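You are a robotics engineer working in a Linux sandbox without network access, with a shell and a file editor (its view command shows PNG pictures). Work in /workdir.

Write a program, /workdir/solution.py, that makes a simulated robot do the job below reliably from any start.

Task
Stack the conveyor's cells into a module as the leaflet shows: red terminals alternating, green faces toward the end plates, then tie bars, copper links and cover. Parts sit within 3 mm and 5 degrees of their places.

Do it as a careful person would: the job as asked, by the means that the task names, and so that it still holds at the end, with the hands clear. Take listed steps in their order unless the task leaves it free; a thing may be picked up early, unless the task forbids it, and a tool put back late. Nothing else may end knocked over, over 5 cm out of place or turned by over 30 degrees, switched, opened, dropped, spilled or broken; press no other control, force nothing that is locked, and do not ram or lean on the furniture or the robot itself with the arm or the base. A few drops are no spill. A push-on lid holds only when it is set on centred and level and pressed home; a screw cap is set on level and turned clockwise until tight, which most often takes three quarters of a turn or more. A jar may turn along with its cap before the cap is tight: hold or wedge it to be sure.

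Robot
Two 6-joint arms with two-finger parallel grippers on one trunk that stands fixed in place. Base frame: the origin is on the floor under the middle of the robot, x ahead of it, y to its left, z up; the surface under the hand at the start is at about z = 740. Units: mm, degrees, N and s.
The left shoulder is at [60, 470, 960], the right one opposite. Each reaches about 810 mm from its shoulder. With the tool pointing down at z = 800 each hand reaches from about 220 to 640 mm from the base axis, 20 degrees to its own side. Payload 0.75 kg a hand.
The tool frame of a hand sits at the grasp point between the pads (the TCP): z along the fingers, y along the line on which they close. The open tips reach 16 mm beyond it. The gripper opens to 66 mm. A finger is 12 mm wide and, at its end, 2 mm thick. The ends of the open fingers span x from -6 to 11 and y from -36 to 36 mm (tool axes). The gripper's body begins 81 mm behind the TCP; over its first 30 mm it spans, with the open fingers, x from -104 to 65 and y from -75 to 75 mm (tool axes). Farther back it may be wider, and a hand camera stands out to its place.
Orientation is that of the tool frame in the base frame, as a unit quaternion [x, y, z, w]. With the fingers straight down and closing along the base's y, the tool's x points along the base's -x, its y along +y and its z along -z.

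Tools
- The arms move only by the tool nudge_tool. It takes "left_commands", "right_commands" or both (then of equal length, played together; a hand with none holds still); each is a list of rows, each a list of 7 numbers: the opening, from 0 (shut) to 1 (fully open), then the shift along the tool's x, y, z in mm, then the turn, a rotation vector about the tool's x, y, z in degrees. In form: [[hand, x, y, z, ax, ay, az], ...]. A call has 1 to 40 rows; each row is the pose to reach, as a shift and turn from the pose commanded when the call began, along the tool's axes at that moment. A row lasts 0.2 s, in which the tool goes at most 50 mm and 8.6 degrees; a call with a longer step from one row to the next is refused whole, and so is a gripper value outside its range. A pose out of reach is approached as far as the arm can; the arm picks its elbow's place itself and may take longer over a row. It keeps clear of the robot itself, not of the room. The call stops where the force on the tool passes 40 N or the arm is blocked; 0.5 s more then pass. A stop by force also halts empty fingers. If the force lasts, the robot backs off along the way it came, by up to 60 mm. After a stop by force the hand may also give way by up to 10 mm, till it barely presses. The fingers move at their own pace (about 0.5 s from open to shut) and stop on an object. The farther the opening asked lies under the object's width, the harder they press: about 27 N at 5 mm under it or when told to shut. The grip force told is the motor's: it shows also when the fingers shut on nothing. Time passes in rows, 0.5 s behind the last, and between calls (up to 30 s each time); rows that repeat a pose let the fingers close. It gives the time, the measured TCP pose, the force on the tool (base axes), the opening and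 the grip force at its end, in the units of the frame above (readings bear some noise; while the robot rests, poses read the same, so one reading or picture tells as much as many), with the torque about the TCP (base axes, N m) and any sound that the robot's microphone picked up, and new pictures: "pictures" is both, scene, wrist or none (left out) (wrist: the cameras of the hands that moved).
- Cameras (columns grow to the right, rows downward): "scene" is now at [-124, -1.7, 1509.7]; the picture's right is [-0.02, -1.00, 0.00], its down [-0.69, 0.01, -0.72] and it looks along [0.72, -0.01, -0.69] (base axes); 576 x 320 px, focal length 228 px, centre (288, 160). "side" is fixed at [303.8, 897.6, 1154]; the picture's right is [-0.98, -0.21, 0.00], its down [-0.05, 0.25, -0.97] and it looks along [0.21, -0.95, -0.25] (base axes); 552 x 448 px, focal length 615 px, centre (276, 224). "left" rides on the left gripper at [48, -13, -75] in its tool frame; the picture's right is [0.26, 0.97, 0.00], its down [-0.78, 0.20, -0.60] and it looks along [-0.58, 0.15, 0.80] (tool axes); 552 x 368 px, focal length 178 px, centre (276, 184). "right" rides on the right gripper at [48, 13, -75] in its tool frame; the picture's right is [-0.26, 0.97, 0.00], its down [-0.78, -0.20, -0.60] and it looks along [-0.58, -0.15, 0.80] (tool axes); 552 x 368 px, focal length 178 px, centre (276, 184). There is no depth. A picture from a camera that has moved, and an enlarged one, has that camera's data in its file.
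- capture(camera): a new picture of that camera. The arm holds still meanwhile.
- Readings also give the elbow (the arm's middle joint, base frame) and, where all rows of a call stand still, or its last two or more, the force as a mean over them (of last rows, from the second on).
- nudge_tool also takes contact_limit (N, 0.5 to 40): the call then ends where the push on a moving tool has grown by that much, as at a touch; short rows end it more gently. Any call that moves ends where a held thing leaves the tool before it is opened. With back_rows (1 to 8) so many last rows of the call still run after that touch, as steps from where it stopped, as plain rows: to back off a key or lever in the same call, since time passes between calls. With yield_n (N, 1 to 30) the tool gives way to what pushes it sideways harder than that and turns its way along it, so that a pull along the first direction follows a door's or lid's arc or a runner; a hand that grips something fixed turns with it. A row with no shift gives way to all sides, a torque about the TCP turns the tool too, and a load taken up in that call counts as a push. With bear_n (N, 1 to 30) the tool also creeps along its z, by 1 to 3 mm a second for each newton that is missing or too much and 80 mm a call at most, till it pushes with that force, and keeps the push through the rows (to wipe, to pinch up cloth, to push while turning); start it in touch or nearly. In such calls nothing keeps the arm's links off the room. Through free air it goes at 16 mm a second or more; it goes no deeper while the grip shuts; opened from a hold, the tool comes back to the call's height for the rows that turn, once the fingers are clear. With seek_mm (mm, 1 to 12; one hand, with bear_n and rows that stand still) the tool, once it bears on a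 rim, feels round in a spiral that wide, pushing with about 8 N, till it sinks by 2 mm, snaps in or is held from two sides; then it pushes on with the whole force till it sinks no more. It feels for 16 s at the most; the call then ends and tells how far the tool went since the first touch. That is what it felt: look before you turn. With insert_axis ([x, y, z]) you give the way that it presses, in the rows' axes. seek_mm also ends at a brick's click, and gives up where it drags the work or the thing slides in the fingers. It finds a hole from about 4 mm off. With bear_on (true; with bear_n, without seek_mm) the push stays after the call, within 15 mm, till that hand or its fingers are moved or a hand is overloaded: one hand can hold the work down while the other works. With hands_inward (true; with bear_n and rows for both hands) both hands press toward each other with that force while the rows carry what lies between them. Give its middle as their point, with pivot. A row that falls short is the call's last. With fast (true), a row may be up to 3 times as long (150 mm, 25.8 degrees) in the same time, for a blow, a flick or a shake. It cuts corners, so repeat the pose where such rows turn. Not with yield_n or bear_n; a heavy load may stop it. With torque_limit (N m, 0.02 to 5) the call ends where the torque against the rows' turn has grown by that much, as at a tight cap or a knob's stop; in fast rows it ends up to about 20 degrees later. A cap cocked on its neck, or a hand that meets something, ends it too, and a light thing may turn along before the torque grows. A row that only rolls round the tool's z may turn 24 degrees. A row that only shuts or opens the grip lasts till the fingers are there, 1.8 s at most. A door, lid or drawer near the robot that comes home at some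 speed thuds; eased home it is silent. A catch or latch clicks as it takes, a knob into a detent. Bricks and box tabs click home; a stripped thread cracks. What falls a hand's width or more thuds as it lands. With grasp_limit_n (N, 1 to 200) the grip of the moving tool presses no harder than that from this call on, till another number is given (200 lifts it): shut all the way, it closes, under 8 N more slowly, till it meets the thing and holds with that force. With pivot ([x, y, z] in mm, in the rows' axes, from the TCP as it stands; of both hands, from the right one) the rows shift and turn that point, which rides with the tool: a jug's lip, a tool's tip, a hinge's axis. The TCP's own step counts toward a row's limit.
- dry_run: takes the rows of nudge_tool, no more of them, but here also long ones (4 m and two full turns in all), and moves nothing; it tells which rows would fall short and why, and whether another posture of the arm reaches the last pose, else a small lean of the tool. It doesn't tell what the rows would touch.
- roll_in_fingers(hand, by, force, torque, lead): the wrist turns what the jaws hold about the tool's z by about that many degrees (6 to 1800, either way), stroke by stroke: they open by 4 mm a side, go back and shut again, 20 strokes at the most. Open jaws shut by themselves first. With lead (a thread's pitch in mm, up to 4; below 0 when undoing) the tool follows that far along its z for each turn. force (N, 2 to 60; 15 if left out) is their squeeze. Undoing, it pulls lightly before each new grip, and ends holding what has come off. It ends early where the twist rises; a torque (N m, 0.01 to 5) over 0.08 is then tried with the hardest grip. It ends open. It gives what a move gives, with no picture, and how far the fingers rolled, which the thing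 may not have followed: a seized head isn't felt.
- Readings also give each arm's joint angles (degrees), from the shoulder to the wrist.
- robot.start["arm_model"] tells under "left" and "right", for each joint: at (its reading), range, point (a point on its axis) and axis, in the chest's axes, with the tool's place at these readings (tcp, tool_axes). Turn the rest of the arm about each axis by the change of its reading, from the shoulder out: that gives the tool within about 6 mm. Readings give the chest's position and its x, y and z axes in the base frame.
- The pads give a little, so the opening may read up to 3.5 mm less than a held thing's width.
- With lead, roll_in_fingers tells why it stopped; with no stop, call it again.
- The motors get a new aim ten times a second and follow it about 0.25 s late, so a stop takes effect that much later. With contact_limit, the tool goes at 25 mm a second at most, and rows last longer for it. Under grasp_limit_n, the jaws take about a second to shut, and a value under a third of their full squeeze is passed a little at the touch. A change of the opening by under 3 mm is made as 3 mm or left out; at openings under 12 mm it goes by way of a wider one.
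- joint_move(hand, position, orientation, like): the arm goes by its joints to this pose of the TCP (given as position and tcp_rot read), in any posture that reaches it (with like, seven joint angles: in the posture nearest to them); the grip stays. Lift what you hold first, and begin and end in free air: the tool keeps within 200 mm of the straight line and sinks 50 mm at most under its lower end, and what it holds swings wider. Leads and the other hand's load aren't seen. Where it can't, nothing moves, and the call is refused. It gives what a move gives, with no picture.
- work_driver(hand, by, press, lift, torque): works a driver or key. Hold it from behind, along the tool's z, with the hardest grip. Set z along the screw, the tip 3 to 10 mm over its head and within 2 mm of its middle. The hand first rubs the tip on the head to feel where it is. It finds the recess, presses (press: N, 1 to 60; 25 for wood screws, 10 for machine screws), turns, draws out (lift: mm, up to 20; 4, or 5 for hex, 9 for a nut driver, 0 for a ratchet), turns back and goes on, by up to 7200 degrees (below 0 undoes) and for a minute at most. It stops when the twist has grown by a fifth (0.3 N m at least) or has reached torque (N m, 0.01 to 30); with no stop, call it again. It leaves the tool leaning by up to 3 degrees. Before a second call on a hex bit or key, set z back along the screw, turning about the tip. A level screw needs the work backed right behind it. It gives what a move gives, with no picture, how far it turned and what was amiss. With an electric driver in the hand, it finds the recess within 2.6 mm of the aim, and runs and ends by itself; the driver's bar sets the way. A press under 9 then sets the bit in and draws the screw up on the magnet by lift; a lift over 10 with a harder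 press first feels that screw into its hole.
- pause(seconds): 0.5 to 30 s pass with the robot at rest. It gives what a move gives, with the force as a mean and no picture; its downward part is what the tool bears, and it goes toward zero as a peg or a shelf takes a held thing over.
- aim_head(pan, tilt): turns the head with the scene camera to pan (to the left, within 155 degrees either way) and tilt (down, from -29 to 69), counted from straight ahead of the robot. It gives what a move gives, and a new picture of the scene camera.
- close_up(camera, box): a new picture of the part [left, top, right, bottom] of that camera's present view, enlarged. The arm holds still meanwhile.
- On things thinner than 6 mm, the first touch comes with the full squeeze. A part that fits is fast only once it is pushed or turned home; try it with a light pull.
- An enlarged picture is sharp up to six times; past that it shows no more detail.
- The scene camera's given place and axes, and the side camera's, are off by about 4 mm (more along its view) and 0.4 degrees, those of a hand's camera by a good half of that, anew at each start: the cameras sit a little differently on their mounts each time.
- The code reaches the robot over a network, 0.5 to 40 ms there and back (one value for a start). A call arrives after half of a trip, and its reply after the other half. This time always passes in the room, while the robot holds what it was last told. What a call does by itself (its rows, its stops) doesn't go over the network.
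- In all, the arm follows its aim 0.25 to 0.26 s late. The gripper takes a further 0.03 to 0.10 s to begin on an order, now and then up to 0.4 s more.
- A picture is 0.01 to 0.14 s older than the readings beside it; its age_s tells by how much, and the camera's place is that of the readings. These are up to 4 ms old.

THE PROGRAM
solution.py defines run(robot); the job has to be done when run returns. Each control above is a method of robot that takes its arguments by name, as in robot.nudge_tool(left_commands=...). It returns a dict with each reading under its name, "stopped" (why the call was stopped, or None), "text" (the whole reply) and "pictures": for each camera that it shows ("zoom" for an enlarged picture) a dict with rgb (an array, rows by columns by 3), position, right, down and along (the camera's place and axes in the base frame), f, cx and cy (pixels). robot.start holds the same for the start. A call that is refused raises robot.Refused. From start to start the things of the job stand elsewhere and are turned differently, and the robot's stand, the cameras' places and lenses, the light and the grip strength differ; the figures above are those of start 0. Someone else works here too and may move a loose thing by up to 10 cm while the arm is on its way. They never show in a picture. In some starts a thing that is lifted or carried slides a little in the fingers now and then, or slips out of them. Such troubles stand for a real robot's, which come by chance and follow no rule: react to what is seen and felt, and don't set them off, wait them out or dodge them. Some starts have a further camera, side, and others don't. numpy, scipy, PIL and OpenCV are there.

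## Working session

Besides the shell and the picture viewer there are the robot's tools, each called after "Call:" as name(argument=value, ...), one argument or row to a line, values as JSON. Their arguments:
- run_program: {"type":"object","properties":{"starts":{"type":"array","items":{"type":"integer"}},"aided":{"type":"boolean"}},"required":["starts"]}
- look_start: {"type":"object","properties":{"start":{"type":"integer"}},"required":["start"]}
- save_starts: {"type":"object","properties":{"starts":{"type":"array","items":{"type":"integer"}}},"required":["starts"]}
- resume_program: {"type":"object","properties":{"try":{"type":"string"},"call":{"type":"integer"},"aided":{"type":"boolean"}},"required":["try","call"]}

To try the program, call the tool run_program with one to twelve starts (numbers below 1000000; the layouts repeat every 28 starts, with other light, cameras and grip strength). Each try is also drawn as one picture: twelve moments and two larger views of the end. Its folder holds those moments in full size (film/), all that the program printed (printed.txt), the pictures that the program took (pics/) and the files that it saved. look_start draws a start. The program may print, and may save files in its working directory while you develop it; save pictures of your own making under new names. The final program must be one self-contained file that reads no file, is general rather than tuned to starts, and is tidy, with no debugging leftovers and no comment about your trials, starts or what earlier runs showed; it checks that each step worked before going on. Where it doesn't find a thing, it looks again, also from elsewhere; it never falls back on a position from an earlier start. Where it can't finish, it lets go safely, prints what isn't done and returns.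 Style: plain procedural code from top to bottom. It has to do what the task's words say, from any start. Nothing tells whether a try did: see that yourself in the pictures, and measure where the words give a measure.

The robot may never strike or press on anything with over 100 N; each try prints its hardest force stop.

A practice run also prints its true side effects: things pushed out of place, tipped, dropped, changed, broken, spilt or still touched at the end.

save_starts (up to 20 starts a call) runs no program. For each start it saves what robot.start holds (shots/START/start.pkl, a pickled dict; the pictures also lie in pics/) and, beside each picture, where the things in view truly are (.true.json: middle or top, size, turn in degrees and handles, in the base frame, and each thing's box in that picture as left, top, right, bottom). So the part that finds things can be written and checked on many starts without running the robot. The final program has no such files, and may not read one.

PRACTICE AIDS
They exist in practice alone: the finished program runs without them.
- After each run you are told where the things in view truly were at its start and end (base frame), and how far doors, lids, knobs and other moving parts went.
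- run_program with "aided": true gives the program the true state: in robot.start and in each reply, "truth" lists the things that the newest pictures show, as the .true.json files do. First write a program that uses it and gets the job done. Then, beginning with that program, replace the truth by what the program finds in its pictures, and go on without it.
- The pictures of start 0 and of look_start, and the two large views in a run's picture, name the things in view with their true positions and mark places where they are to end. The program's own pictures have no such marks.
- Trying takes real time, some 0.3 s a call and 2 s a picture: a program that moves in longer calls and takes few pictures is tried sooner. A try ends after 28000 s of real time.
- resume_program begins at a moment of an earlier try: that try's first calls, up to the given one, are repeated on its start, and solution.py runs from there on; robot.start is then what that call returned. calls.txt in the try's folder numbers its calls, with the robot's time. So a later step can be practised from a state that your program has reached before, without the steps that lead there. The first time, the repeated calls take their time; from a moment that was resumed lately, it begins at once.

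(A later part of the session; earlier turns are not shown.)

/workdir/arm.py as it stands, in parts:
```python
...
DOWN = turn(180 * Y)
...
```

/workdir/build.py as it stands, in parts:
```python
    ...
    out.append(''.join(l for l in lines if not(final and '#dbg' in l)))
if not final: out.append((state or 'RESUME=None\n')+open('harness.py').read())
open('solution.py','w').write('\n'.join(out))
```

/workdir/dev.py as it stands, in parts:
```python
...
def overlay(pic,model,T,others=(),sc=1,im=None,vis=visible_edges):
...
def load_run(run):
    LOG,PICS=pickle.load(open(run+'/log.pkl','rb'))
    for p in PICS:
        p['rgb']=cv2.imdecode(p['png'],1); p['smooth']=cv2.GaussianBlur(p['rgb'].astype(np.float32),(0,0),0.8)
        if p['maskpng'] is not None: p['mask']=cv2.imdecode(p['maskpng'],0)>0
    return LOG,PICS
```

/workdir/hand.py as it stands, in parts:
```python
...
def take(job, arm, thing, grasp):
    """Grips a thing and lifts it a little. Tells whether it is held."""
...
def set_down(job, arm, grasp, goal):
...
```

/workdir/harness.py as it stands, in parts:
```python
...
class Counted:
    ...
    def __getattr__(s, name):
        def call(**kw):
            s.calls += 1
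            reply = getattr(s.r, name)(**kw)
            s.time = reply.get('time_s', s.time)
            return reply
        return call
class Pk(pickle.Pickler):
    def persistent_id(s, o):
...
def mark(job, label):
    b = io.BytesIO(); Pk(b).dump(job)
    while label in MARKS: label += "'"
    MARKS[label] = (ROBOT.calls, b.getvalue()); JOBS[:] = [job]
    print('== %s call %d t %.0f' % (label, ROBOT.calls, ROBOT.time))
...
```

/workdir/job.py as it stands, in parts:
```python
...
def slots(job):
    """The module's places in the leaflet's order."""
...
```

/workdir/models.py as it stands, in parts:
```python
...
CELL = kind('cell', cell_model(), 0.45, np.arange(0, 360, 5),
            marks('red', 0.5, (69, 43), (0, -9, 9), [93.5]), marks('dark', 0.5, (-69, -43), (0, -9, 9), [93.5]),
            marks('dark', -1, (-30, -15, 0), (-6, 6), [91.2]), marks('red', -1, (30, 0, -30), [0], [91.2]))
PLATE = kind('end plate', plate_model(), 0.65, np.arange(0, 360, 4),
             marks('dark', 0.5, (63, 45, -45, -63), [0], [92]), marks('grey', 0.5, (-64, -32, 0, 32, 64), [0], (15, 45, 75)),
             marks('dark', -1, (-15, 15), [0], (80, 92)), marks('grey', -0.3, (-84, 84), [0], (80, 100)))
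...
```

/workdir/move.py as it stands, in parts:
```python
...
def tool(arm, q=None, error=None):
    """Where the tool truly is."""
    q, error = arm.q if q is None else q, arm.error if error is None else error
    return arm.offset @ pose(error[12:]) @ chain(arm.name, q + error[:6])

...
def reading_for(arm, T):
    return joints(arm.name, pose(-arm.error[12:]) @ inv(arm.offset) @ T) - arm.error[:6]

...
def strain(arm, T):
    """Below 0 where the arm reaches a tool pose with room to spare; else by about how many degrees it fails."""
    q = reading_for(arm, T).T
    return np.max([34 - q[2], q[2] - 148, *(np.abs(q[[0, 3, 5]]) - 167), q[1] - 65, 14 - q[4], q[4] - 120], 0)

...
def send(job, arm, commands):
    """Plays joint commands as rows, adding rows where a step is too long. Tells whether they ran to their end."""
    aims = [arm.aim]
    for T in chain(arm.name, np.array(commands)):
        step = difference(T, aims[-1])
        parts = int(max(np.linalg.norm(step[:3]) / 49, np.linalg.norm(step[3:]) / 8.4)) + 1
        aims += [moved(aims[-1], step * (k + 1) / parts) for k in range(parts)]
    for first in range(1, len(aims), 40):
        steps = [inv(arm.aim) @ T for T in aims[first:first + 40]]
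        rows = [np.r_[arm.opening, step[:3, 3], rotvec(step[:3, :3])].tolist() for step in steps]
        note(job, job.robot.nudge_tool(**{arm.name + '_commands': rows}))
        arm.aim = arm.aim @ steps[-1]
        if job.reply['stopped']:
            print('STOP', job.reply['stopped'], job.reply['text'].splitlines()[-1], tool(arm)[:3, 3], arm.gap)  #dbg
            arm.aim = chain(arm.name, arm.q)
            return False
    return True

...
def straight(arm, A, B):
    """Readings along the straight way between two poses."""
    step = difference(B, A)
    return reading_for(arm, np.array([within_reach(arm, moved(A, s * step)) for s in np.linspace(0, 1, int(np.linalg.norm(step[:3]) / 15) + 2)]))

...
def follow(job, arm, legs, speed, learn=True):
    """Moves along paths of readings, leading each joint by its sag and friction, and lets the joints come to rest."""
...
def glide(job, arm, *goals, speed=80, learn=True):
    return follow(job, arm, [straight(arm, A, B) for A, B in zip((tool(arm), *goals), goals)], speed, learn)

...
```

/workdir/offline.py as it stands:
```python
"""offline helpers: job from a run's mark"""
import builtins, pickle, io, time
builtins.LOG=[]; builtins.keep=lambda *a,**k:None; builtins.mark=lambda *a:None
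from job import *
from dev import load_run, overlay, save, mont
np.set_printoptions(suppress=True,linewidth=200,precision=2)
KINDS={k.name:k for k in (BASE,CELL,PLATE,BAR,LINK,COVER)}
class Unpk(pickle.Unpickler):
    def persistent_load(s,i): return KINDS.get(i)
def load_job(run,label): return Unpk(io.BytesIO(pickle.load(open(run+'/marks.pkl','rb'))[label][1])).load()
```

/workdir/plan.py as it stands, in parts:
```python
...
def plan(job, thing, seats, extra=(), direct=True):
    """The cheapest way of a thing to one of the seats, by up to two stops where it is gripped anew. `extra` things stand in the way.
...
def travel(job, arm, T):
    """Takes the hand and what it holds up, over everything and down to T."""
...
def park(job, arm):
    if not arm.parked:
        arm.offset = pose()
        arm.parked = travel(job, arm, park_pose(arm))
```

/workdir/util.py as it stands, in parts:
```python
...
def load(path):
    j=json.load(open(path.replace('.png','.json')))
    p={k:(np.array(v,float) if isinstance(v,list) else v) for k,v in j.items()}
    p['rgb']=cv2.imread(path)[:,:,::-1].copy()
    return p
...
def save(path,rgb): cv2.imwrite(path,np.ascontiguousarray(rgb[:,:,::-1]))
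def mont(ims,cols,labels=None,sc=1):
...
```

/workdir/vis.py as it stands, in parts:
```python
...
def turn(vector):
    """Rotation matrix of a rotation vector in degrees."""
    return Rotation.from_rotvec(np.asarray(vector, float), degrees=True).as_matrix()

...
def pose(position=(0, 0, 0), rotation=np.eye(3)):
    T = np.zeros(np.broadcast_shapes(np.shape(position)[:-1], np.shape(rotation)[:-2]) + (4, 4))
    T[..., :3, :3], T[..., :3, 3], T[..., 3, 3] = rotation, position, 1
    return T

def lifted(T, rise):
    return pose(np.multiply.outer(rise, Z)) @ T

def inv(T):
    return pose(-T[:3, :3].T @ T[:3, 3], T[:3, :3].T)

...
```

Call:
run_program(
  starts=[0,3],
)

```text
start 0: the program ran to its end; ended at 145 s after 87 calls; force stops 2, the hardest at 45 N; side effects: none; picture: runs/018_start0/film.png
truly, at the start (base frame, mm): green-faced short cell middle [333.0, 117.0, 842.0], turned -180.0 degrees; short cell middle [405.0, 117.0, 842.0], turned -180.0 degrees; short cell middle [477.0, 117.0, 842.0], turned -180.0 degrees; short cell middle [549.0, 117.0, 842.0], turned -180.0 degrees; short cell middle [333.0, 283.0, 842.0], turned -180.0 degrees; short cell middle [405.0, 283.0, 842.0], turned -180.0 degrees; short cell middle [549.0, 283.0, 842.0], turned -180.0 degrees; green-faced short cell middle [477.0, 283.0, 842.0], turned -180.0 degrees; eared end plate middle [663.0, -214.0, 802.0], turned -12.0 degrees; tie bar middle [412.0, -541.0, 745.0], turned -89.0 degrees; eared end plate middle [608.0, -101.0, 802.0], turned 0.0 degrees; tie bar middle [464.0, -539.0, 745.0], turned -84.0 degrees; copper link middle [282.0, -592.0, 745.0], turned 112.0 degrees; copper link middle [360.0, -454.0, 745.0], turned -114.0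 degrees; copper link middle [286.0, -519.0, 745.0], turned 72.0 degrees; copper link middle [308.0, -714.0, 745.0], turned -10.0 degrees
truly, at the end (base frame, mm): green-faced short cell middle [333.0, 117.0, 842.0], turned -180.0 degrees; short cell middle [405.0, 117.0, 842.0], turned -180.0 degrees; short cell middle [477.0, 117.0, 842.0], turned -180.0 degrees; short cell middle [549.0, 117.0, 842.0], turned -180.0 degrees; short cell middle [333.0, 283.0, 842.0], turned -180.0 degrees; short cell middle [405.0, 283.0, 842.0], turned -180.0 degrees; short cell middle [549.0, 283.0, 842.0], turned -180.0 degrees; green-faced short cell middle [477.0, 283.0, 842.0], turned -180.0 degrees; eared end plate middle [663.0, -214.0, 802.0], turned -12.0 degrees; tie bar middle [412.0, -541.0, 745.0], turned -89.0 degrees; eared end plate middle [555.0, -180.0, 777.0], turned 0.0 degrees; tie bar middle [464.0, -539.0, 745.0], turned -84.0 degrees; copper link middle [282.0, -592.0, 745.0], turned 112.0 degrees; copper link middle [360.0, -454.0, 745.0], turned -114.0 degrees; copper link middle [286.0, -519.0, 745.0], turned 72.0 degrees; copper link middle [308.0, -714.0, 745.0], turned -10.0 degrees

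start 3: the program ran to its end; ended at 147 s after 78 calls; force stops 0; side effects: none; picture: runs/018_start3/film.png
truly, at the start (base frame, mm): green-faced short cell middle [333.0, 67.0, 842.0], turned -180.0 degrees; short cell middle [405.0, 67.0, 842.0], turned -180.0 degrees; short cell middle [477.0, 67.0, 842.0], turned -180.0 degrees; short cell middle [549.0, 67.0, 842.0], turned -180.0 degrees; short cell middle [333.0, 233.0, 842.0], turned -180.0 degrees; short cell middle [405.0, 233.0, 842.0], turned -180.0 degrees; short cell middle [549.0, 233.0, 842.0], turned -180.0 degrees; green-faced short cell middle [477.0, 233.0, 842.0], turned -180.0 degrees; eared end plate middle [610.0, -333.0, 802.0], turned 2.0 degrees; tie bar middle [400.0, -555.0, 745.0], turned -90.0 degrees; eared end plate middle [672.0, -174.0, 802.0], turned 12.0 degrees; tie bar middle [458.0, -549.0, 745.0], turned -87.0 degrees; copper link middle [290.0, -400.0, 745.0], turned -9.0 degrees; copper link middle [372.0, -741.0, 745.0], turned 119.0 degrees; copper link middle [347.0, -540.0, 745.0], turned 73.0 degrees; copper link middle [294.0, -700.0, 745.0], turned -56.0 degrees
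truly, at the end (base frame, mm): green-faced short cell middle [333.0, 67.0, 842.0], turned -180.0 degrees; short cell middle [405.0, 67.0, 842.0], turned -180.0 degrees; short cell middle [477.0, 67.0, 842.0], turned -180.0 degrees; short cell middle [549.0, 67.0, 842.0], turned -180.0 degrees; short cell middle [333.0, 233.0, 842.0], turned -180.0 degrees; short cell middle [405.0, 233.0, 842.0], turned -180.0 degrees; short cell middle [549.0, 233.0, 842.0], turned -180.0 degrees; green-faced short cell middle [477.0, 233.0, 842.0], turned -180.0 degrees; eared end plate middle [453.0, -357.0, 826.0], turned 90.0 degrees; tie bar middle [400.0, -555.0, 745.0], turned -90.0 degrees; eared end plate middle [672.0, -174.0, 802.0], turned 12.0 degrees; tie bar middle [458.0, -549.0, 745.0], turned -87.0 degrees; copper link middle [290.0, -400.0, 745.0], turned -9.0 degrees; copper link middle [372.0, -741.0, 745.0], turned 119.0 degrees; copper link middle [347.0, -540.0, 745.0], turned 73.0 degrees; copper link middle [294.0, -700.0, 745.0], turned -56.0 degrees
```

```bash
cd /workdir && for s in 0 3; do sed -n '/^table/p;/^== s0/,$p' runs/018_start$s/out.txt | cut -c1-220; done
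```

```text
table [[-193.0, -536.0], [233.0, 175.0]] green [np.False_, np.False_, np.False_, np.False_, np.True_, np.False_, np.True_, np.False_]
== s0 call 41 t 94
PLAN end plate [ 615.36 -100.92  740.  ] 9.6 right 3.1 [ 461.55 -306.82  762.  ] True
  travel right 1 45
  sight 0.94 [ 0.77 -0.89 -2.48 -0.21 -0.23 -0.29]
  hunt 2 [ 0.28 -0.16  3.59  0.47 -0.47 -0.05]
  hunt 1 [-0.46  1.06 -0.51  0.56  0.16  0.09]
  gap 7.7 27.1
  held 0.9 [ 1.89 -3.74  3.68  1.44  1.61  1.77] [0.32 0.55 0.41 0.38 0.2  0.11] 7.7 [2.7, 2.1, -6.7]
  travel right 8 34
STOP stopped in row 6 (right hand): the force on the tool passed its limit at 40 N (the readings are from after the stop); the commanded pose is now the measured one stopped in row 6 (right hand): the force on the tool p
  module 0.67 [-1.25 -0.43 -0.53  0.07  0.02  0.21] [0.27 0.19 0.29 0.13 0.16 0.11]
  held 0.9 [-0.28  0.12  0.04 -0.01 -0.13 -0.1 ] [0.41 0.68 0.52 0.48 0.26 0.16] 7.7 [-6.4, -2.3, -4.3]
STOP stopped in row 5 (right hand): the arm was blocked; the commanded pose is now the measured one stopped in row 5 (right hand): the arm was blocked; the commanded pose is now the measured one [ 588.18 -145.69  859.89]
STOP stopped in row 5 (right hand): the held thing left the tool; the commanded pose is now the measured one stopped in row 5 (right hand): the held thing left the tool; the commanded pose is now the measured one [ 440.1
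  module 0.68 [ 1.16  0.31  0.54 -0.12 -0.14 -0.19] [0.19 0.21 0.23 0.11 0.21 0.08]
  held 0.11 [ 0.36 -0.04  0.18  0.05  0.17 -0.05] [2.25 2.21 1.4  1.31 1.3  0.73] 0.0 [-1.0, -0.5, 0.4]
  hunt 10 [ -8.96 -25.62   5.56  -8.47   7.24 -18.33]
  module 0.25 [ 1.08  8.29  4.02  1.38 -0.06  0.18] [0.51 0.32 0.79 0.18 0.25 0.16]
  held 0.21 [-2.05 -0.89 -1.67  1.05 -1.66 -0.66] [1.77 1.98 1.19 1.08 1.   0.65] 0.0 [-3.2, -1.7, -0.6]
  hunt 10 [ -0.7  -38.91  13.15 -10.62  17.58 -18.64]
  sink 6 62.8
  entered [ -44.05 -119.61  -36.89  -15.45  -27.56    9.49]
  sink -48.19956295362033 0.5
  module 0.3 [-3.73 -1.28 -1.47 -0.25  0.45  0.26] [0.98 0.71 1.   0.27 0.33 0.27]
  held 0.27 [-12.24   2.61  -7.9   -0.56  -6.28  -1.36] [1.78 1.53 0.97 0.97 0.72 0.64] 0.0 [0.5, 0.5, 3.2]
  down [  17.31 -216.46   -4.43  -25.86  -42.22    7.23]
  module 0.26 [-4.05 -1.85 -2.84 -0.43  0.56  0.19] [1.43 0.93 2.31 0.35 0.4  0.29]
  RESULT end plate 0.23 [-0.55 -0.68 -0.58  0.51  0.06 -0.49]
== s1 call 83 t 142
PLAN cell [337.99 116.66 789.14] 6.0 right 1.0 [ 461.55 -283.77  762.  ] True
  travel right 12 135
STOP stopped in row 3 (right hand): the force on the tool passed its limit at 45 N (the readings are from after the stop); the commanded pose is now the measured one stopped in row 3 (right hand): the force on the tool p
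  sight 0.0 [0. 0. 0. 0. 0. 0.]
  travel right 7 29
== end call 87 t 145
table [[-193.0, -557.0], [243.0, 175.0]] green [np.False_, np.False_, np.False_, np.False_, np.True_, np.False_, np.False_, np.True_]
== s0 call 39 t 88
PLAN end plate [ 612.98 -332.56  740.  ] 4.4 right 0.2 [ 456.62 -356.75  762.  ] True
  travel right 1 84
  sight 0.91 [ 1.02  0.28 -1.7   0.47 -0.19 -0.14]
  hunt 2 [ 1.31  0.05  2.92  0.01 -0.63 -0.14]
  hunt 1 [-0.01  0.19 -0.77  0.94  0.24 -0.04]
  gap 7.7 33.2
  held 0.87 [ 1.42 -0.54 -0.32  0.41  1.44  0.19] [0.31 1.75 1.19 1.11 0.18 0.23] 7.7 [1.7, 0.2, -5.6]
  travel right 5 40
  module 0.94 [ 0.26 -0.14  0.27 -0.06 -0.07 -0.09] [0.13 0.42 0.44 0.19 0.2  0.1 ]
  held 0.88 [ 0.66  0.12  0.45 -0.    0.53 -0.04] [1.56 0.28 1.02 0.18 1.   0.24] 7.7 [-1.2, -0.3, -4.2]
  hunt 3 [ 0.61 -0.3  -0.97  0.11 -0.1   0.12]
  module 0.97 [ 0.15 -0.22 -0.04  0.01 -0.    0.09] [0.13 0.89 0.46 0.21 0.22 0.13]
  held 0.89 [ 0.4   0.12  0.22 -0.09  0.27  0.03] [1.57 0.29 1.01 0.18 1.   0.23] 7.7 [1.3, 1.0, -4.1]
  hunt 2 [ 0.58 -0.18 -0.25  0.02 -0.36  0.02]
  module 0.96 [ 0.5  -0.21 -0.01 -0.04 -0.07 -0.08] [0.13 0.9  0.46 0.21 0.22 0.13]
  held 0.89 [ 0.4  -0.01  0.3  -0.01  0.29  0.03] [1.58 0.3  1.01 0.19 1.   0.24] 7.7 [-0.8, 0.0, -4.6]
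  hunt 10 [ 0.92 -0.3  -0.32 -0.01 -0.72  0.19]
  sink 6 5.4
  entered [ 0.5   0.35 36.23 -0.22  1.53 -0.19]
  sink 5.732594885608137 2.8
  module 0.93 [-0.26  0.09 -0.1   0.01  0.03  0.07] [0.25 0.7  0.58 0.24 0.24 0.22]
  held 0.89 [ 1.43  0.44 -0.03 -0.26  0.67  0.05] [1.63 0.43 1.01 0.26 1.03 0.25] 7.7 [-3.8, -1.5, -3.6]
  down [-2.09 -0.27  0.76  0.02  1.33 -0.28]
  module 0.96 [ 0.04 -2.1  -0.32 -0.35 -0.03 -0.09] [0.16 0.26 0.5  0.18 0.22 0.14]
  RESULT end plate 0.89 [-0.93  1.79  1.26  0.33  0.68 -0.05]
== s1 call 75 t 137
PLAN cell [332.35  66.43 789.06] 4.6 right 0.3 [ 456.56 -333.69  762.  ] True
  travel right 3 36
  sight 0.0 [0. 0. 0. 0. 0. 0.]
  travel right 2 32
== end call 78 t 147
```

```bash
cd /workdir && cat >> offline.py <<'EOF'
def show(run,calls,cols=3,sc=0.75,over=True,kinds=None):
    LOG,P=load_run(run); ims=[]
    for p in P:
        if p['call'] in calls:
            im=p['rgb'].copy(); th=[(KINDS[n],T) for n,T in p['things']]
            if over:
                for k,T in th:
                    if kinds is None or k.name in kinds: im=overlay(p,k,T,[(U,j.boxes) for j,U in th if U is not T],im=im)
            ims.append((im,'%s %d'%(p['tag'],p['call'])))
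    save('tmp/m.png',mont([i[0] for i in ims],cols,[i[1] for i in ims],sc))
def calls(run): return [(p['tag'][0],p['call']) for p in pickle.load(open(run+'/log.pkl','rb'))[1]]
EOF
python3 - <<'EOF'
from offline import *
print(calls('runs/018_start3')[20:]); print(calls('runs/018_start0')[20:])
L,P=load_run('runs/018_start3')
for l in L[-4:]: print(l[0],l[2].round(),l[3].round(),(l[3]-l[6]).round(1))
L0,P0=load_run('runs/018_start0')
for l in L0[18:26]: print(l[0],l[2].round(),l[3].round(),(l[3]-l[6]).round(1),l[7])
save('tmp/m.png',mont([p['rgb'] for p in P[20:28]]+[P0[20]['rgb'],P0[21]['rgb'],P0[22]['rgb']],3,sc=.75))
EOF
```

```text
[('r', 50), ('r', 55), ('r', 58), ('r', 72), ('r', 75), ('r', 77)]
[('r', 50), ('r', 52), ('r', 55), ('r', 66), ('r', 80), ('r', 83), ('r', 85)]
glide [17. 17. 95. -1. 72. 17.] [17. 19. 99. -1. 64. 16.] [-0.  -0.2  0.5 -0.  -0.7 -0.1]
glide [17. 19. 99. -1. 65. 16.] [17. 16. 94. -1. 74. 17.] [-0.1 -1.3 -3.2 -0.   4.5 -0.3]
glide [17. 17. 97. -1. 69. 17.] [ 62.  42.  50.   5.  72. 151.] [ 47.4  30.6 -53.1  -5.3  12.2  51. ]
glide [ 15.  12. 103.  10.  60. 101.] [-63. -12.  99.  -3.  91. -63.] [-81.4 -28.9   5.1  -4.4  17.2 -80.7]
glide [ 24.  53.  42.  31.  68. 116.] [ 25.  58.  41.  32.  63. 115.] [-0.1 -0.5 -0.1  0.   0.3 -0. ] None
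hunt [ 25.  59.  41.  32.  63. 115.] [ 25.  58.  41.  32.  63. 115.] [ 0.  -0.5  0.   0.4 -0.1 -0.1] None
hunt [ 25.  58.  41.  31.  63. 115.] [ 25.  58.  41.  32.  63. 115.] [-0.  -0.6  0.7  0.2 -0.5 -0.2] None
hunt [ 25.  59.  41.  32.  64. 115.] [ 26.  59.  41.  31.  63. 115.] [ 0.1  0.1 -0.1 -0.1  0.1  0.1] None
glide [ 25.  58.  41.  31.  64. 115.] [ 25.  57.  38.  30.  67. 118.] [-0.  -1.6 -0.1  0.4 -0.   0.1] end plate
glide [ 26.  59.  38.  29.  67. 118.] [  31.    1.  122.  -40.   33. -122.] [   5.6  -58.3   88.   -67.8  -40.9 -244.1] end plate
glide [ 25.  59.  34.  28.  74. 122.] [  33.    3.  122.  -43.   33. -117.] [   7.6  -43.3   59.1  -70.4  -22.2 -239.5] end plate
hunt [ 25.  13. 127.  62.  14.  98.] [ 30.  -6. 143.  62. -15. 140.] [   4.7   -5.3    3.9 -112.3  -20.6  130. ] end plate
```

View /workdir/tmp/m.png

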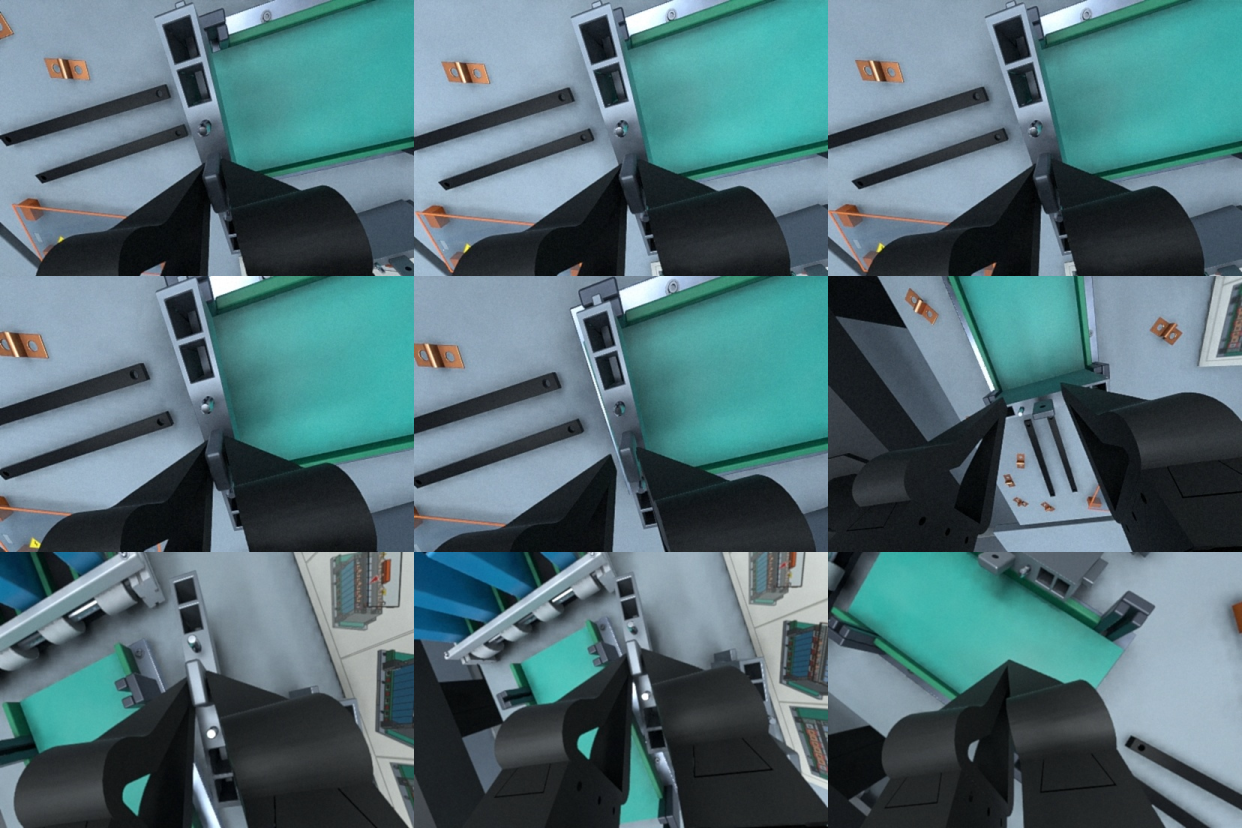

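```bash
cd /workdir && sed -n '70,80p' runs/018_start3/calls.txt; sed -n '47,56p' runs/018_start0/calls.txt; python3 - <<'EOF'
s=open('harness.py').read()
s=s.replace("            s.time = reply.get('time_s', s.time)\n","""            s.time = reply.get('time_s', s.time)
            extra = [l for l in reply.get('text', '').splitlines() if not l.startswith(('time_s', 'left_', 'right_', 'chest', 'head pan', 'left joints', 'right joints', 'stops so'))]
            if extra and 'time_s' in reply: print('   >>', s.calls, name, ' | '.join(extra)[:400])
""")
open('harness.py','w').write(s)
s=open('move.py').read()
s=s.replace("print('STOP', job.reply['stopped'], job.reply['text'].splitlines()[-1], tool(arm)[:3, 3], arm.gap)","print('STOP', tool(arm)[:3, 3], arm.q, arm.gap)")
open('move.py','w').write(s)
EOF
python3 - <<'EOF'
from offline import *
job=load_job('runs/018_start0','s0'); L0,P0=load_run('runs/018_start0')
arm=job.arms[1]; l=L0[23]; arm.q=l[2]; 
th=[t for t in job.things if t.kind is PLATE]; th.sort(key=lambda t:t.pose[0,3]); arm.held=th[0]; arm.grip=P0[21]['held'][1]
T=tool(arm); print(straight(arm,T,lifted(T,110)).round(1))
EOF
./mk -resume runs/018_start3 s0
```

```text
70 131.4 s nudge_tool
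71 132.9 s nudge_tool
72 132.9 s close_up
73 134.0 s nudge_tool
74 136.9 s nudge_tool
75 136.9 s close_up
76 142.0 s nudge_tool
77 142.0 s close_up
78 146.6 s nudge_tool
47 105.8 s nudge_tool
48 106.7 s nudge_tool
49 108.8 s nudge_tool
50 108.8 s close_up
51 110.6 s nudge_tool
52 110.6 s close_up
53 112.3 s nudge_tool
54 114.3 s nudge_tool
55 114.3 s close_up
56 116.3 s nudge_tool
[[ 25.5  58.7  37.7  29.5  67.4 118. ]
 [ 25.5  58.1  36.1  29.   69.1 119.3]
 [ 25.5  57.8  34.2  28.5  71.1 120.5]
 [ 25.5  56.7  33.9  28.4  71.9 121. ]
 [ 25.4  55.7  33.3  28.3  72.9 121.6]
 [ 25.4  54.9  32.4  28.2  73.9 122.2]
 [ 25.4  53.2  33.3  28.4  73.8 122. ]
 [ 25.3  51.6  34.   28.6  73.7 121.9]
 [ 25.3  51.2  32.2  28.4  75.1 122.8]]
resume at call 39
```

```bash
cd /workdir && cat > exp_c.py <<'EOF'
def go_on(job):
    arm=job.arms[1]; mark(job,'x')
    thing=[t for t in job.things if t.kind is CELL and t.green]; thing.sort(key=lambda t:t.pose[1,3]); thing=thing[0]; home=thing.pose
    leg=plan(job,thing,slots(job)[1].seats)
    take(job,arm,thing,leg.grasp); q0=arm.q.copy()
    def go(q,speed=60):
        q=np.array(q,float); b=arm.q
        ok=follow(job,arm,[np.linspace(arm.q,q,20)],speed,False)
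        print(ok,(q-b).round(),q.round(),'err',(q-arm.q).round(1),tool(arm)[:3,3].round(),job.reply['right_force'])
    go(q0+[0,-10,0,0,8,0]); go(arm.q*[0,1,1,0,1,0]+[-25,0,0,0,0,90],150)
    for q2,q3 in ((40,60),(48,45),(54,36),(58,30)):
        for lean in (0,30):
            q=np.array([-25,q2,q3,0,180-q2-q3-lean,90.])
            go(q); go(q+[0,-3,0,0,0,0],30); go(q); go(q+[0,-8,0,0,8,0],120)
    travel(job,arm,lifted(home,30)@inv(arm.grip)); mark(job,'y')
    set_down(job,arm,leg.grasp,home); print(LOG[-1][3]-LOG[-1][6])
    park(job,arm); print(LOG[-1][3]-LOG[-1][6])
EOF
./mk -resume runs/018_start3 s0 >/dev/null; python3 build.py -resume runs/018_start3 s0 vis.py models.py arm.py see.py move.py plan.py hand.py job.py exp_c.py
```

```text
resume at call 39
```

Call:
resume_program(
  try="runs/018_start3",
  call=39,
)

```text
start 3: the program ran to its end; ended at 227 s after 47 calls; force stops 0; side effects: none; picture: runs/019_start3/film.png
truly, at the start (base frame, mm): green-faced short cell middle [333.0, 67.0, 842.0], turned -180.0 degrees; short cell middle [405.0, 67.0, 842.0], turned -180.0 degrees; short cell middle [477.0, 67.0, 842.0], turned -180.0 degrees; short cell middle [549.0, 67.0, 842.0], turned -180.0 degrees; short cell middle [333.0, 233.0, 842.0], turned -180.0 degrees; short cell middle [405.0, 233.0, 842.0], turned -180.0 degrees; short cell middle [549.0, 233.0, 842.0], turned -180.0 degrees; green-faced short cell middle [477.0, 233.0, 842.0], turned -180.0 degrees; eared end plate middle [610.0, -333.0, 802.0], turned 2.0 degrees; tie bar middle [400.0, -555.0, 745.0], turned -90.0 degrees; eared end plate middle [672.0, -174.0, 802.0], turned 12.0 degrees; tie bar middle [458.0, -549.0, 745.0], turned -87.0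 degrees; copper link middle [290.0, -400.0, 745.0], turned -9.0 degrees; copper link middle [372.0, -741.0, 745.0], turned 119.0 degrees; copper link middle [347.0, -540.0, 745.0], turned 73.0 degrees; copper link middle [294.0, -700.0, 745.0], turned -56.0 degrees
truly, at the end (base frame, mm): green-faced short cell middle [451.0, -81.0, 814.0], turned -112.0 degrees; short cell middle [442.0, 69.0, 824.0], turned -179.0 degrees; short cell middle [528.0, 68.0, 811.0], turned -168.0 degrees; short cell middle [692.0, 67.0, 753.0], turned -86.0 degrees; short cell middle [333.0, 233.0, 842.0], turned -180.0 degrees; short cell middle [405.0, 233.0, 842.0], turned -180.0 degrees; short cell middle [549.0, 233.0, 842.0], turned -180.0 degrees; green-faced short cell middle [477.0, 233.0, 842.0], turned -180.0 degrees; eared end plate middle [610.0, -333.0, 802.0], turned 2.0 degrees; tie bar middle [400.0, -555.0, 745.0], turned -90.0 degrees; eared end plate middle [672.0, -174.0, 802.0], turned 12.0 degrees; tie bar middle [458.0, -549.0, 745.0], turned -87.0 degrees; copper link middle [290.0, -400.0, 745.0], turned -9.0 degrees; copper link middle [372.0, -741.0, 745.0], turned 119.0 degrees; copper link middle [347.0, -540.0, 745.0], turned 73.0 degrees; copper link middle [294.0, -700.0, 745.0], turned -56.0 degrees
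EXC  [-0. -0.  0.]].
```

```bash
cd /workdir && cut -c1-260 runs/019_start3/out.txt | head -56
```

```text
== x call 39 t 0
  travel right 1 28
  sight 0.87 [ 2.47  0.68 -1.74  0.32 -0.49  0.24]
  hunt 1 [-0.29 -0.8   3.46 -0.1  -0.16  0.15]
  hunt 0 [-0.    0.27 -0.5  -0.1  -0.16  0.15]
  gap 26.2 33.3
  held 0.88 [ 0.06 -0.9   0.37  0.64  0.31 -0.05] [0.27 0.22 0.14 0.16 0.17 0.07] 26.2 [2.4, 4.0, -7.1]
   >> 47 nudge_tool stopped in row 8 (right hand): the arm was blocked; the commanded pose is now the measured one
STOP [327.64  48.58 897.15] [ 62.06  45.65  50.14   4.41  74.28 151.23] 26.2
False [  0. -10.   0.   0.   8.   0.] [ 62.  36.  50.   5.  78. 151.] err [-0.  -9.9 -0.2  0.5  3.8 -0.1] [328.  49. 897.] [0.3, 0.5, -5.0]
   >> 48 nudge_tool stopped in row 10 (right hand): the held thing left the tool; the commanded pose is now the measured one
STOP [515.4  -91.28 910.84] [ 39.13  44.59  49.64   4.    73.88 135.03] 0.0
False [-87.   0.   0.  -4.   0. -61.] [-25.  46.  50.   0.  74.  90.] err [-64.1   1.1   0.5  -4.    0.4 -45. ] [515. -91. 911.] [-1.1, -1.8, 0.0]
True [-64.  -5.  10.  -4.   6. -45.] [-25.  40.  60.   0.  80.  90.] err [ 0.5  1.6 -0.5 -1.6  0.6  0.5] [ 552. -694.  909.] [0.2, 0.4, -1.6]
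True [ 1. -1. -1. -2.  1.  0.] [-25.  37.  60.   0.  80.  90.] err [ 0.5  1.5 -0.1 -1.5  0.8  0.5] [ 555. -696.  938.] [0.9, -0.3, 0.0]
True [ 1.  4. -0. -2.  1.  0.] [-25.  40.  60.   0.  80.  90.] err [ 0.4  1.6  0.1 -1.4  0.4  0.3] [ 554. -694.  913.] [-2.8, 1.7, -1.2]
True [ 0. -6.  0. -1.  8.  0.] [-25.  32.  60.   0.  88.  90.] err [ 0.5  1.6 -0.4 -1.3  0.7  0.4] [ 528. -683.  982.] [0.5, -0.6, -0.9]
True [  1.  10.  -0.  -1. -37.   0.] [-25.  40.  60.   0.  50.  90.] err [ 0.2  1.4  0.7 -1.5  0.   0.2] [ 644. -739.  941.] [1.2, -1.0, 0.0]
True [ 0. -2.  1. -1.  0.  0.] [-25.  37.  60.   0.  50.  90.] err [ 0.4  1.3 -0.1 -1.7  0.9  0.2] [ 644. -740.  968.] [3.9, -1.5, -0.4]
True [ 0.  4. -0. -2.  1.  0.] [-25.  40.  60.   0.  50.  90.] err [ 0.4  1.5  0.1 -1.6  0.4  0.3] [ 643. -740.  938.] [-0.5, 0.7, 0.2]
True [ 0. -6.  0. -2.  8.  0.] [-25.  32.  60.   0.  58.  90.] err [ 0.4  1.8 -0.2 -1.5  0.9  0.2] [ 619. -728. 1012.] [2.9, -0.9, 0.4]
True [  0.  18. -15.  -2.  30.   0.] [-25.  48.  45.   0.  87.  90.] err [ 0.3  1.8 -0.2 -1.4  0.7  0. ] [ 580. -705.  915.] [3.6, -1.4, 1.0]
True [ 0. -1. -0. -1.  1.  0.] [-25.  45.  45.   0.  87.  90.] err [ 0.4  1.4  0.2 -1.3  0.5  0.4] [ 581. -708.  942.] [6.1, -3.2, 1.4]
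True [ 0.  4.  0. -1.  0.  0.] [-25.  48.  45.   0.  87.  90.] err [ 0.3  1.8 -0.7 -1.4  0.8  0. ] [ 578. -705.  912.] [-2.4, 0.6, -1.1]
True [ 0. -6. -1. -1.  9.  0.] [-25.  40.  45.   0.  95.  90.] err [ 0.6  1.7 -0.3 -1.5  0.7  0.3] [ 554. -696.  990.] [5.5, -2.2, 2.1]
True [  1.  10.  -0.  -1. -37.   0.] [-25.  48.  45.   0.  57.  90.] err [ 0.3  1.7  0.4 -1.5  0.9  0.1] [ 671. -751.  945.] [1.6, 0.3, 0.6]
True [ 0. -1.  0. -1.  1.  0.] [-25.  45.  45.   0.  57.  90.] err [ 0.3  1.7 -0.7 -1.4  0.9  0.1] [ 668. -751.  972.] [1.2, -1.5, -0.5]
True [ 0.  5. -1. -1.  1.  0.] [-25.  48.  45.   0.  57.  90.] err [ 0.4  1.7  0.2 -1.7  0.6  0.4] [ 670. -752.  944.] [2.2, -0.8, 0.8]
True [ 0. -6.  0. -2.  9.  0.] [-25.  40.  45.   0.  65.  90.] err [ 0.5  1.9 -1.  -1.6  1.4  0.3] [ 644. -740. 1015.] [-3.2, 0.9, -2.4]
True [  0.  16. -10.  -2.  26.   0.] [-25.  54.  36.   0.  90.  90.] err [ 0.2  1.7 -0.4 -1.3  0.7 -0.1] [ 593. -712.  900.] [-2.4, 1.7, -1.8]
True [ 0. -1. -0. -1.  1. -0.] [-25.  51.  36.   0.  90.  90.] err [ 0.4  1.4 -0.1 -1.6  0.6  0. ] [ 595. -714.  930.] [7.1, -3.8, 1.5]
True [ 0.  4. -0. -2.  1.  0.] [-25.  54.  36.   0.  90.  90.] err [ 0.2  1.4  0.6 -1.3  0.1  0.1] [ 594. -712.  903.] [2.5, -1.4, 1.1]
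True [ 0. -7.  1. -1.  8.  0.] [-25.  46.  36.   0.  98.  90.] err [ 0.5  1.8 -1.1 -1.7  0.9  0.2] [ 569. -701.  977.] [-1.4, 0.9, -1.8]
True [  0.  10.  -1.  -2. -37.   0.] [-25.  54.  36.   0.  60.  90.] err [ 0.2  1.9 -0.2 -1.4  0.9  0. ] [ 684. -757.  931.] [2.9, -1.1, 0.2]
True [ 0. -1. -0. -1.  1.  0.] [-25.  51.  36.   0.  60.  90.] err [ 0.4  1.5 -0.3 -1.5  1.  -0. ] [ 684. -759.  962.] [7.3, -3.4, 0.7]
True [ 0.  5. -0. -2.  1. -0.] [-25.  54.  36.   0.  60.  90.] err [ 0.4  2.  -0.1 -1.8  0.8  0.3] [ 684. -758.  933.] [0.9, -0.9, 0.8]
True [ 0. -6. -0. -2.  9.  0.] [-25.  46.  36.   0.  68.  90.] err [ 0.5  2.3 -0.4 -1.8  0.9  0.2] [ 659. -746. 1012.] [0.4, 0.1, 0.1]
True [ 0. 14. -6. -2. 25.  0.] [-25.  58.  30.   0.  92.  90.] err [ 0.3  1.8  0.1 -1.3  0.3 -0.1] [ 600. -716.  895.] [1.6, -0.6, 0.4]
True [ 0. -1.  0. -1.  0. -0.] [-25.  55.  30.   0.  92.  90.] err [ 0.4  1.3 -0.7 -1.5  0.9 -0.1] [ 602. -717.  916.] [4.0, -1.5, -0.7]
True [ 0.  4. -1. -2.  1. -0.] [-25.  58.  30.   0.  92.  90.] err [ 0.2  1.8 -0.2 -1.3  0.4  0.1] [ 601. -715.  894.] [-7.0, 4.0, -1.6]
True [ 0. -6. -0. -1.  8.  0.] [-25.  50.  30.   0. 100.  90.] err [ 0.4  1.9 -2.  -1.5  1.7  0. ] [ 577. -706.  965.] [3.1, -1.2, 0.0]
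True [  0.  10.  -2.  -1. -36.   0.] [-25.  58.  30.   0.  62.  90.] err [ 0.1  3.1 -2.  -0.9  1.7 -0.2] [ 690. -760.  925.] [-2.5, 1.0, 0.3]
True [ 0.  0. -2. -1.  2. -0.] [-25.  55.  30.   0.  62.  90.] err [ 0.3  0.8 -0.4 -1.1  1.  -0.1] [ 691. -763.  943.] [11.0, -4.3, 0.8]
True [ 0.  4. -0. -1.  1. -0.] [-25.  58.  30.   0.  62.  90.] err [ 0.3  1.   2.1 -1.3 -0.4  0. ] [ 692. -761.  925.] [-7.0, 4.6, -2.4]
True [ 0. -7.  2. -1.  8.  0.] [-25.  50.  30.   0.  70.  90.] err [ 0.5  0.7  0.9 -1.5  0.3 -0.1] [ 670. -752.  994.] [-2.7, 0.8, -1.6]
  travel right 6 23
== y call 82 t 209
  travel right 6 25
  held 0.25 [ 1.77 -0.99 -0.8   0.29  2.69 -0.64] [1.64 2.76 1.26 1.84 1.1  0.46] 0.0 [0.4, -0.6, -1.0]
Traceback (most recent call last):
  File "solution.py", line 1106, in run
    if RESUME: go_on(Unpk(io.BytesIO(zlib.decompress(base64.b64decode(RESUME[1])))).load())
               ~~~~~^^^^^^^^^^^^^^^^^^^^^^^^^^^^^^^^^^^^^^^^^^^^^^^^^^^^^^^^^^^^^^^^^^^^^^^
  File "solution.py", line 1066, in go_on
    set_down(job,arm,leg.grasp,home); print(LOG[-1][3]-LOG[-1][6])
    ~~~~~~~~^^^^^^^^^^^^^^^^^^^^^^^^
```

```bash
cd /workdir && cat > exp_c.py <<'EOF'
def go_on(job):
    arm=job.arms[0]; mark(job,'x')
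    thing=[t for t in job.things if t.kind is CELL]; thing.sort(key=lambda t:t.pose[0,3]-t.pose[1,3]); thing=thing[0]; home=thing.pose
    g=[w for w in CELL.grasps if w.straight and w.cost<.3 and strain(arm,home@w.hold)<0]; g.sort(key=lambda w:abs(reading_for(arm,home@w.hold)[5])); grasp=g[0]
    take(job,arm,thing,grasp); q0=arm.q.copy(); print(q0)
    def go(q,speed=60):
        q=np.array(q,float); b=arm.q
        ok=follow(job,arm,[np.linspace(arm.q,q,20)],speed,False)
        T=tool(arm)
        print(ok,(q-b).round()[1:5],q.round()[1:5],'err',(q-arm.q).round(1)[1:5],'r',round(np.hypot(*(T[:2,3]-[60,470]))),round(T[2,3]),np.round(job.reply['left_force']@turn(-arm.q[0]*Z),1))
        return np.abs(q-arm.q).max()<2
    glide(job,arm,lifted(tool(arm),120)); go(arm.q*[0,1,1,0,1,0]+[-10,0,0,0,0,0],150); mark(job,'y')
    for r in (400,440,470,500,520,540,560,580):
        q=reading_for(arm,pose((60+r,470,960),DOWN))*[0,1,1,0,1,0]+[-10,0,0,0,0,0]
        go(q)
        if not go(q+[0,-3,0,0,0,0],30): break
    print(job.robot.pause(seconds=5)['text'])
    for k in range(4):
        q=arm.q+[0,0,0,0,8,0]; go(q); go(q+[0,-3,0,0,0,0],30)
    travel(job,arm,lifted(home,30)@inv(arm.grip))
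    set_down(job,arm,grasp,home); print(LOG[-1][3]-LOG[-1][6])
    park(job,arm); print(LOG[-1][3]-LOG[-1][6])
EOF
python3 build.py -resume runs/018_start3 s0 vis.py models.py arm.py see.py move.py plan.py hand.py job.py exp_c.py
```

```text
resume at call 39
```

Call:
resume_program(
  try="runs/018_start3",
  call=39,
)

```text
start 3: the program ran to its end; ended at 198 s after 50 calls; force stops 0; side effects: none; picture: runs/020_start3/film.png
truly, at the start (base frame, mm): green-faced short cell middle [333.0, 67.0, 842.0], turned -180.0 degrees; short cell middle [405.0, 67.0, 842.0], turned -180.0 degrees; short cell middle [477.0, 67.0, 842.0], turned -180.0 degrees; short cell middle [549.0, 67.0, 842.0], turned -180.0 degrees; short cell middle [333.0, 233.0, 842.0], turned -180.0 degrees; short cell middle [405.0, 233.0, 842.0], turned -180.0 degrees; short cell middle [549.0, 233.0, 842.0], turned -180.0 degrees; green-faced short cell middle [477.0, 233.0, 842.0], turned -180.0 degrees; eared end plate middle [610.0, -333.0, 802.0], turned 2.0 degrees; tie bar middle [400.0, -555.0, 745.0], turned -90.0 degrees; eared end plate middle [672.0, -174.0, 802.0], turned 12.0 degrees; tie bar middle [458.0, -549.0, 745.0], turned -87.0 degrees; copper link middle [290.0, -400.0, 745.0], turned -9.0 degrees; copper link middle [372.0, -741.0, 745.0], turned 119.0 degrees; copper link middle [347.0, -540.0, 745.0], turned 73.0 degrees; copper link middle [294.0, -700.0, 745.0], turned -56.0 degrees
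truly, at the end (base frame, mm): green-faced short cell middle [333.0, 67.0, 842.0], turned -180.0 degrees; short cell middle [405.0, 67.0, 842.0], turned -180.0 degrees; short cell middle [477.0, 67.0, 842.0], turned -180.0 degrees; short cell middle [549.0, 67.0, 842.0], turned -180.0 degrees; short cell middle [369.0, 226.0, 838.0], turned 180.0 degrees; short cell middle [407.0, 232.0, 842.0], turned -180.0 degrees; short cell middle [549.0, 233.0, 842.0], turned -180.0 degrees; green-faced short cell middle [477.0, 233.0, 842.0], turned -180.0 degrees; eared end plate middle [610.0, -333.0, 802.0], turned 2.0 degrees; tie bar middle [400.0, -555.0, 745.0], turned -90.0 degrees; eared end plate middle [672.0, -174.0, 802.0], turned 12.0 degrees; tie bar middle [458.0, -549.0, 745.0], turned -87.0 degrees; copper link middle [290.0, -400.0, 745.0], turned -9.0 degrees; copper link middle [372.0, -741.0, 745.0], turned 119.0 degrees; copper link middle [347.0, -540.0, 745.0], turned 73.0 degrees; copper link middle [294.0, -700.0, 745.0], turned -56.0 degrees
```

```bash
cd /workdir && grep -v '^right_\|^chest\|^head' runs/020_start3/out.txt | cut -c1-260 | head -70
```

```text
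== x call 39 t 0
  travel left 1 35
  sight 0.85 [-2.19  0.4  -1.15  0.01  0.48  0.16]
  hunt 0 [-0.57  0.5   1.22  0.11 -0.23 -0.1 ]
  hunt 1 [ 0.65  0.46  0.29 -0.29 -0.66  0.01]
  gap 26.4 32.8
  held 0.85 [ 0.34 -1.56 -0.58  0.53  0.01  0.18] [0.26 0.31 0.2  0.22 0.17 0.08] 26.4 [1.5, -2.3, -7.8]
[ 45.26  14.33 101.63  -7.19  77.1  -40.29]
True [0. 0. 7. 0.] [ 8. 86.  0. 98.] err [-0.6  0.2 -0.1 -0.1] r 355 1025 [ 5.7  0.1 -5.9]
== y call 48 t 108
True [  3.   8.  -0. -23.] [12. 94.  0. 76.] err [-0.1  0.1 -0.3 -0.2] r 399 960 [-0.7 -1.  -7.5]
True [-3.  0. -0. -0.] [ 9. 94.  0. 76.] err [-0.2  0.1 -0.1  0.1] r 399 980 [ 3.7  0.1 -6.2]
True [ 10. -11.  -0.   4.] [19. 83.  0. 79.] err [ 0.  -0.1  0.1  0. ] r 439 960 [ 1.6  0.3 -6.4]
True [-3. -0.  0.  0.] [16. 83.  0. 79.] err [-0.5 -0.1 -0.2  0.2] r 439 979 [ 1.2  0.4 -7.9]
True [  9. -10.  -0.   4.] [25. 74.  0. 83.] err [-0.1  0.  -0.1 -0.3] r 469 960 [-2.7 -0.  -8.4]
True [-3.  0. -0. -0.] [22. 74.  0. 83.] err [-0.7 -0.1 -0.3  0.2] r 469 979 [ 2.8 -0.1 -8.5]
True [  9. -11.  -0.   5.] [32. 63.  0. 87.] err [-0.1 -0.1 -0.1 -0.1] r 498 959 [ 0.7 -0.8 -6.2]
True [-3. -0. -0. -0.] [29. 63.  0. 87.] err [-1.   0.2 -0.2 -0.3] r 499 979 [ 3.1 -0.1 -6.5]
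True [ 7. -9. -0.  3.] [37. 54.  0. 91.] err [-0.2  0.2  0.  -0.2] r 519 960 [-1.8 -0.1 -8. ]
True [-3.  0.  0. -0.] [34. 54.  0. 91.] err [-0.9 -0.  -0.2  0.1] r 519 980 [ 4.9 -0.2 -7.6]
True [  8. -11.  -0.   5.] [43. 43.  0. 96.] err [ 0.2 -0.3  0.   0. ] r 538 960 [ 0.1 -0.  -6.4]
True [-3. -0.  0.  0.] [40. 43.  0. 96.] err [-1.8  0.2 -0.2  0. ] r 540 972 [ 7.4 -0.3 -7. ]
True [ 11. -19.  -0.   9.] [ 53.  24.   0. 105.] err [-0.  -0.5 -0.1  0.3] r 559 958 [ 5.7  0.6 -5.6]
True [-3. -1. -0.  0.] [ 50.  24.   0. 105.] err [-3.2 -0.2 -0.2  0.1] r 559 957 [10.1 -0.2 -8.9]
time_s: 146.9
left_position: [614.3, 568.3, 961.9]
left_tcp_rot: [-0.088, 0.996, -0.002, -0.011]
left_force: [10.2, 1.3, -9.4]
left_mean force: [9.12, 1.66, -9.03]
left_ft_torque: [-0.05, -0.08, -0.01]
left_finger_gap: 26.4
left_finger_force: 33.1
left_joint angles: [-10.1, 53.1, 0.0, 23.6, 0.1, 104.6, 0.0]
left_elbow: [331.1, 517.9, 1093.0]
True [0. 0. 0. 8.] [ 53.  24.   0. 113.] err [ 0.3  0.2 -0.  -0.1] r 531 963 [-5.9  0.  -7.6]
True [-3.  0. -0. -0.] [ 50.  24.   0. 113.] err [-2.3 -1.4 -0.1  1. ] r 531 958 [11.5 -0.3 -8.3]
True [0. 0. 0. 8.] [ 53.  25.   0. 120.] err [-4.6 10.6 -0.2 -5.7] r 507 972 [-3.8  1.2 -6.4]
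   >> 67 nudge_tool stopped in row 7 (left hand): the arm was blocked; the commanded pose is now the measured one
STOP [554.6  557.53 926.5 ] [-10.17  54.39  29.8    0.45 116.53   0.45] 26.4
False [-8. 11. -0. -6.] [ 50.  25.   0. 120.] err [-4.7 -4.7 -0.1  3.1] r 502 926 [-6.6  0.2 -7.6]
True [0. 0. 0. 8.] [ 54.  30.   0. 125.] err [ 0.2 -0.4 -0.1  0.6] r 477 937 [10.1 -0.3 -6.8]
True [-3. -0. -0.  1.] [ 51.  30.   0. 125.] err [ 0.5  0.5 -0.2 -0. ] r 478 969 [ 6.2  0.2 -6.1]
   >> 70 nudge_tool left hand out of reach, approached as far as the arm can: row 3 (row 3: joint 5 at its end (1 is at the shoulder); short by 9.0 mm and 3.0 degrees)
True [0. 0. 0. 8.] [ 51.  29.   1. 133.] err [ 1.6 -3.1 -0.1  7.7] r 470 972 [12.4  0.2 -5.3]
True [-1. -3. -0.  8.] [ 48.  29.   1. 133.] err [ 4.5 -6.7 -0.   9.2] r 463 1005 [-2.7 -0.3 -8. ]
  travel left 6 30
  travel left 7 32
  held 0.82 [-0.11  0.9   1.06  0.02  0.01 -0.41] [0.29 0.34 0.21 0.23 0.19 0.1 ] 26.4 [-2.4, -0.2, 0.0]
  hunt 10 [-33.82   6.24   2.62   1.31   6.16   0.65]
  sink 3.9418409501257656 9.2
[-1.39 -0.46 -2.25  4.26  5.16 -2.46]
  travel left 2 30
[ 2.11  4.76 -7.56 -8.37  7.1   7.16]
== end call 89 t 198
```

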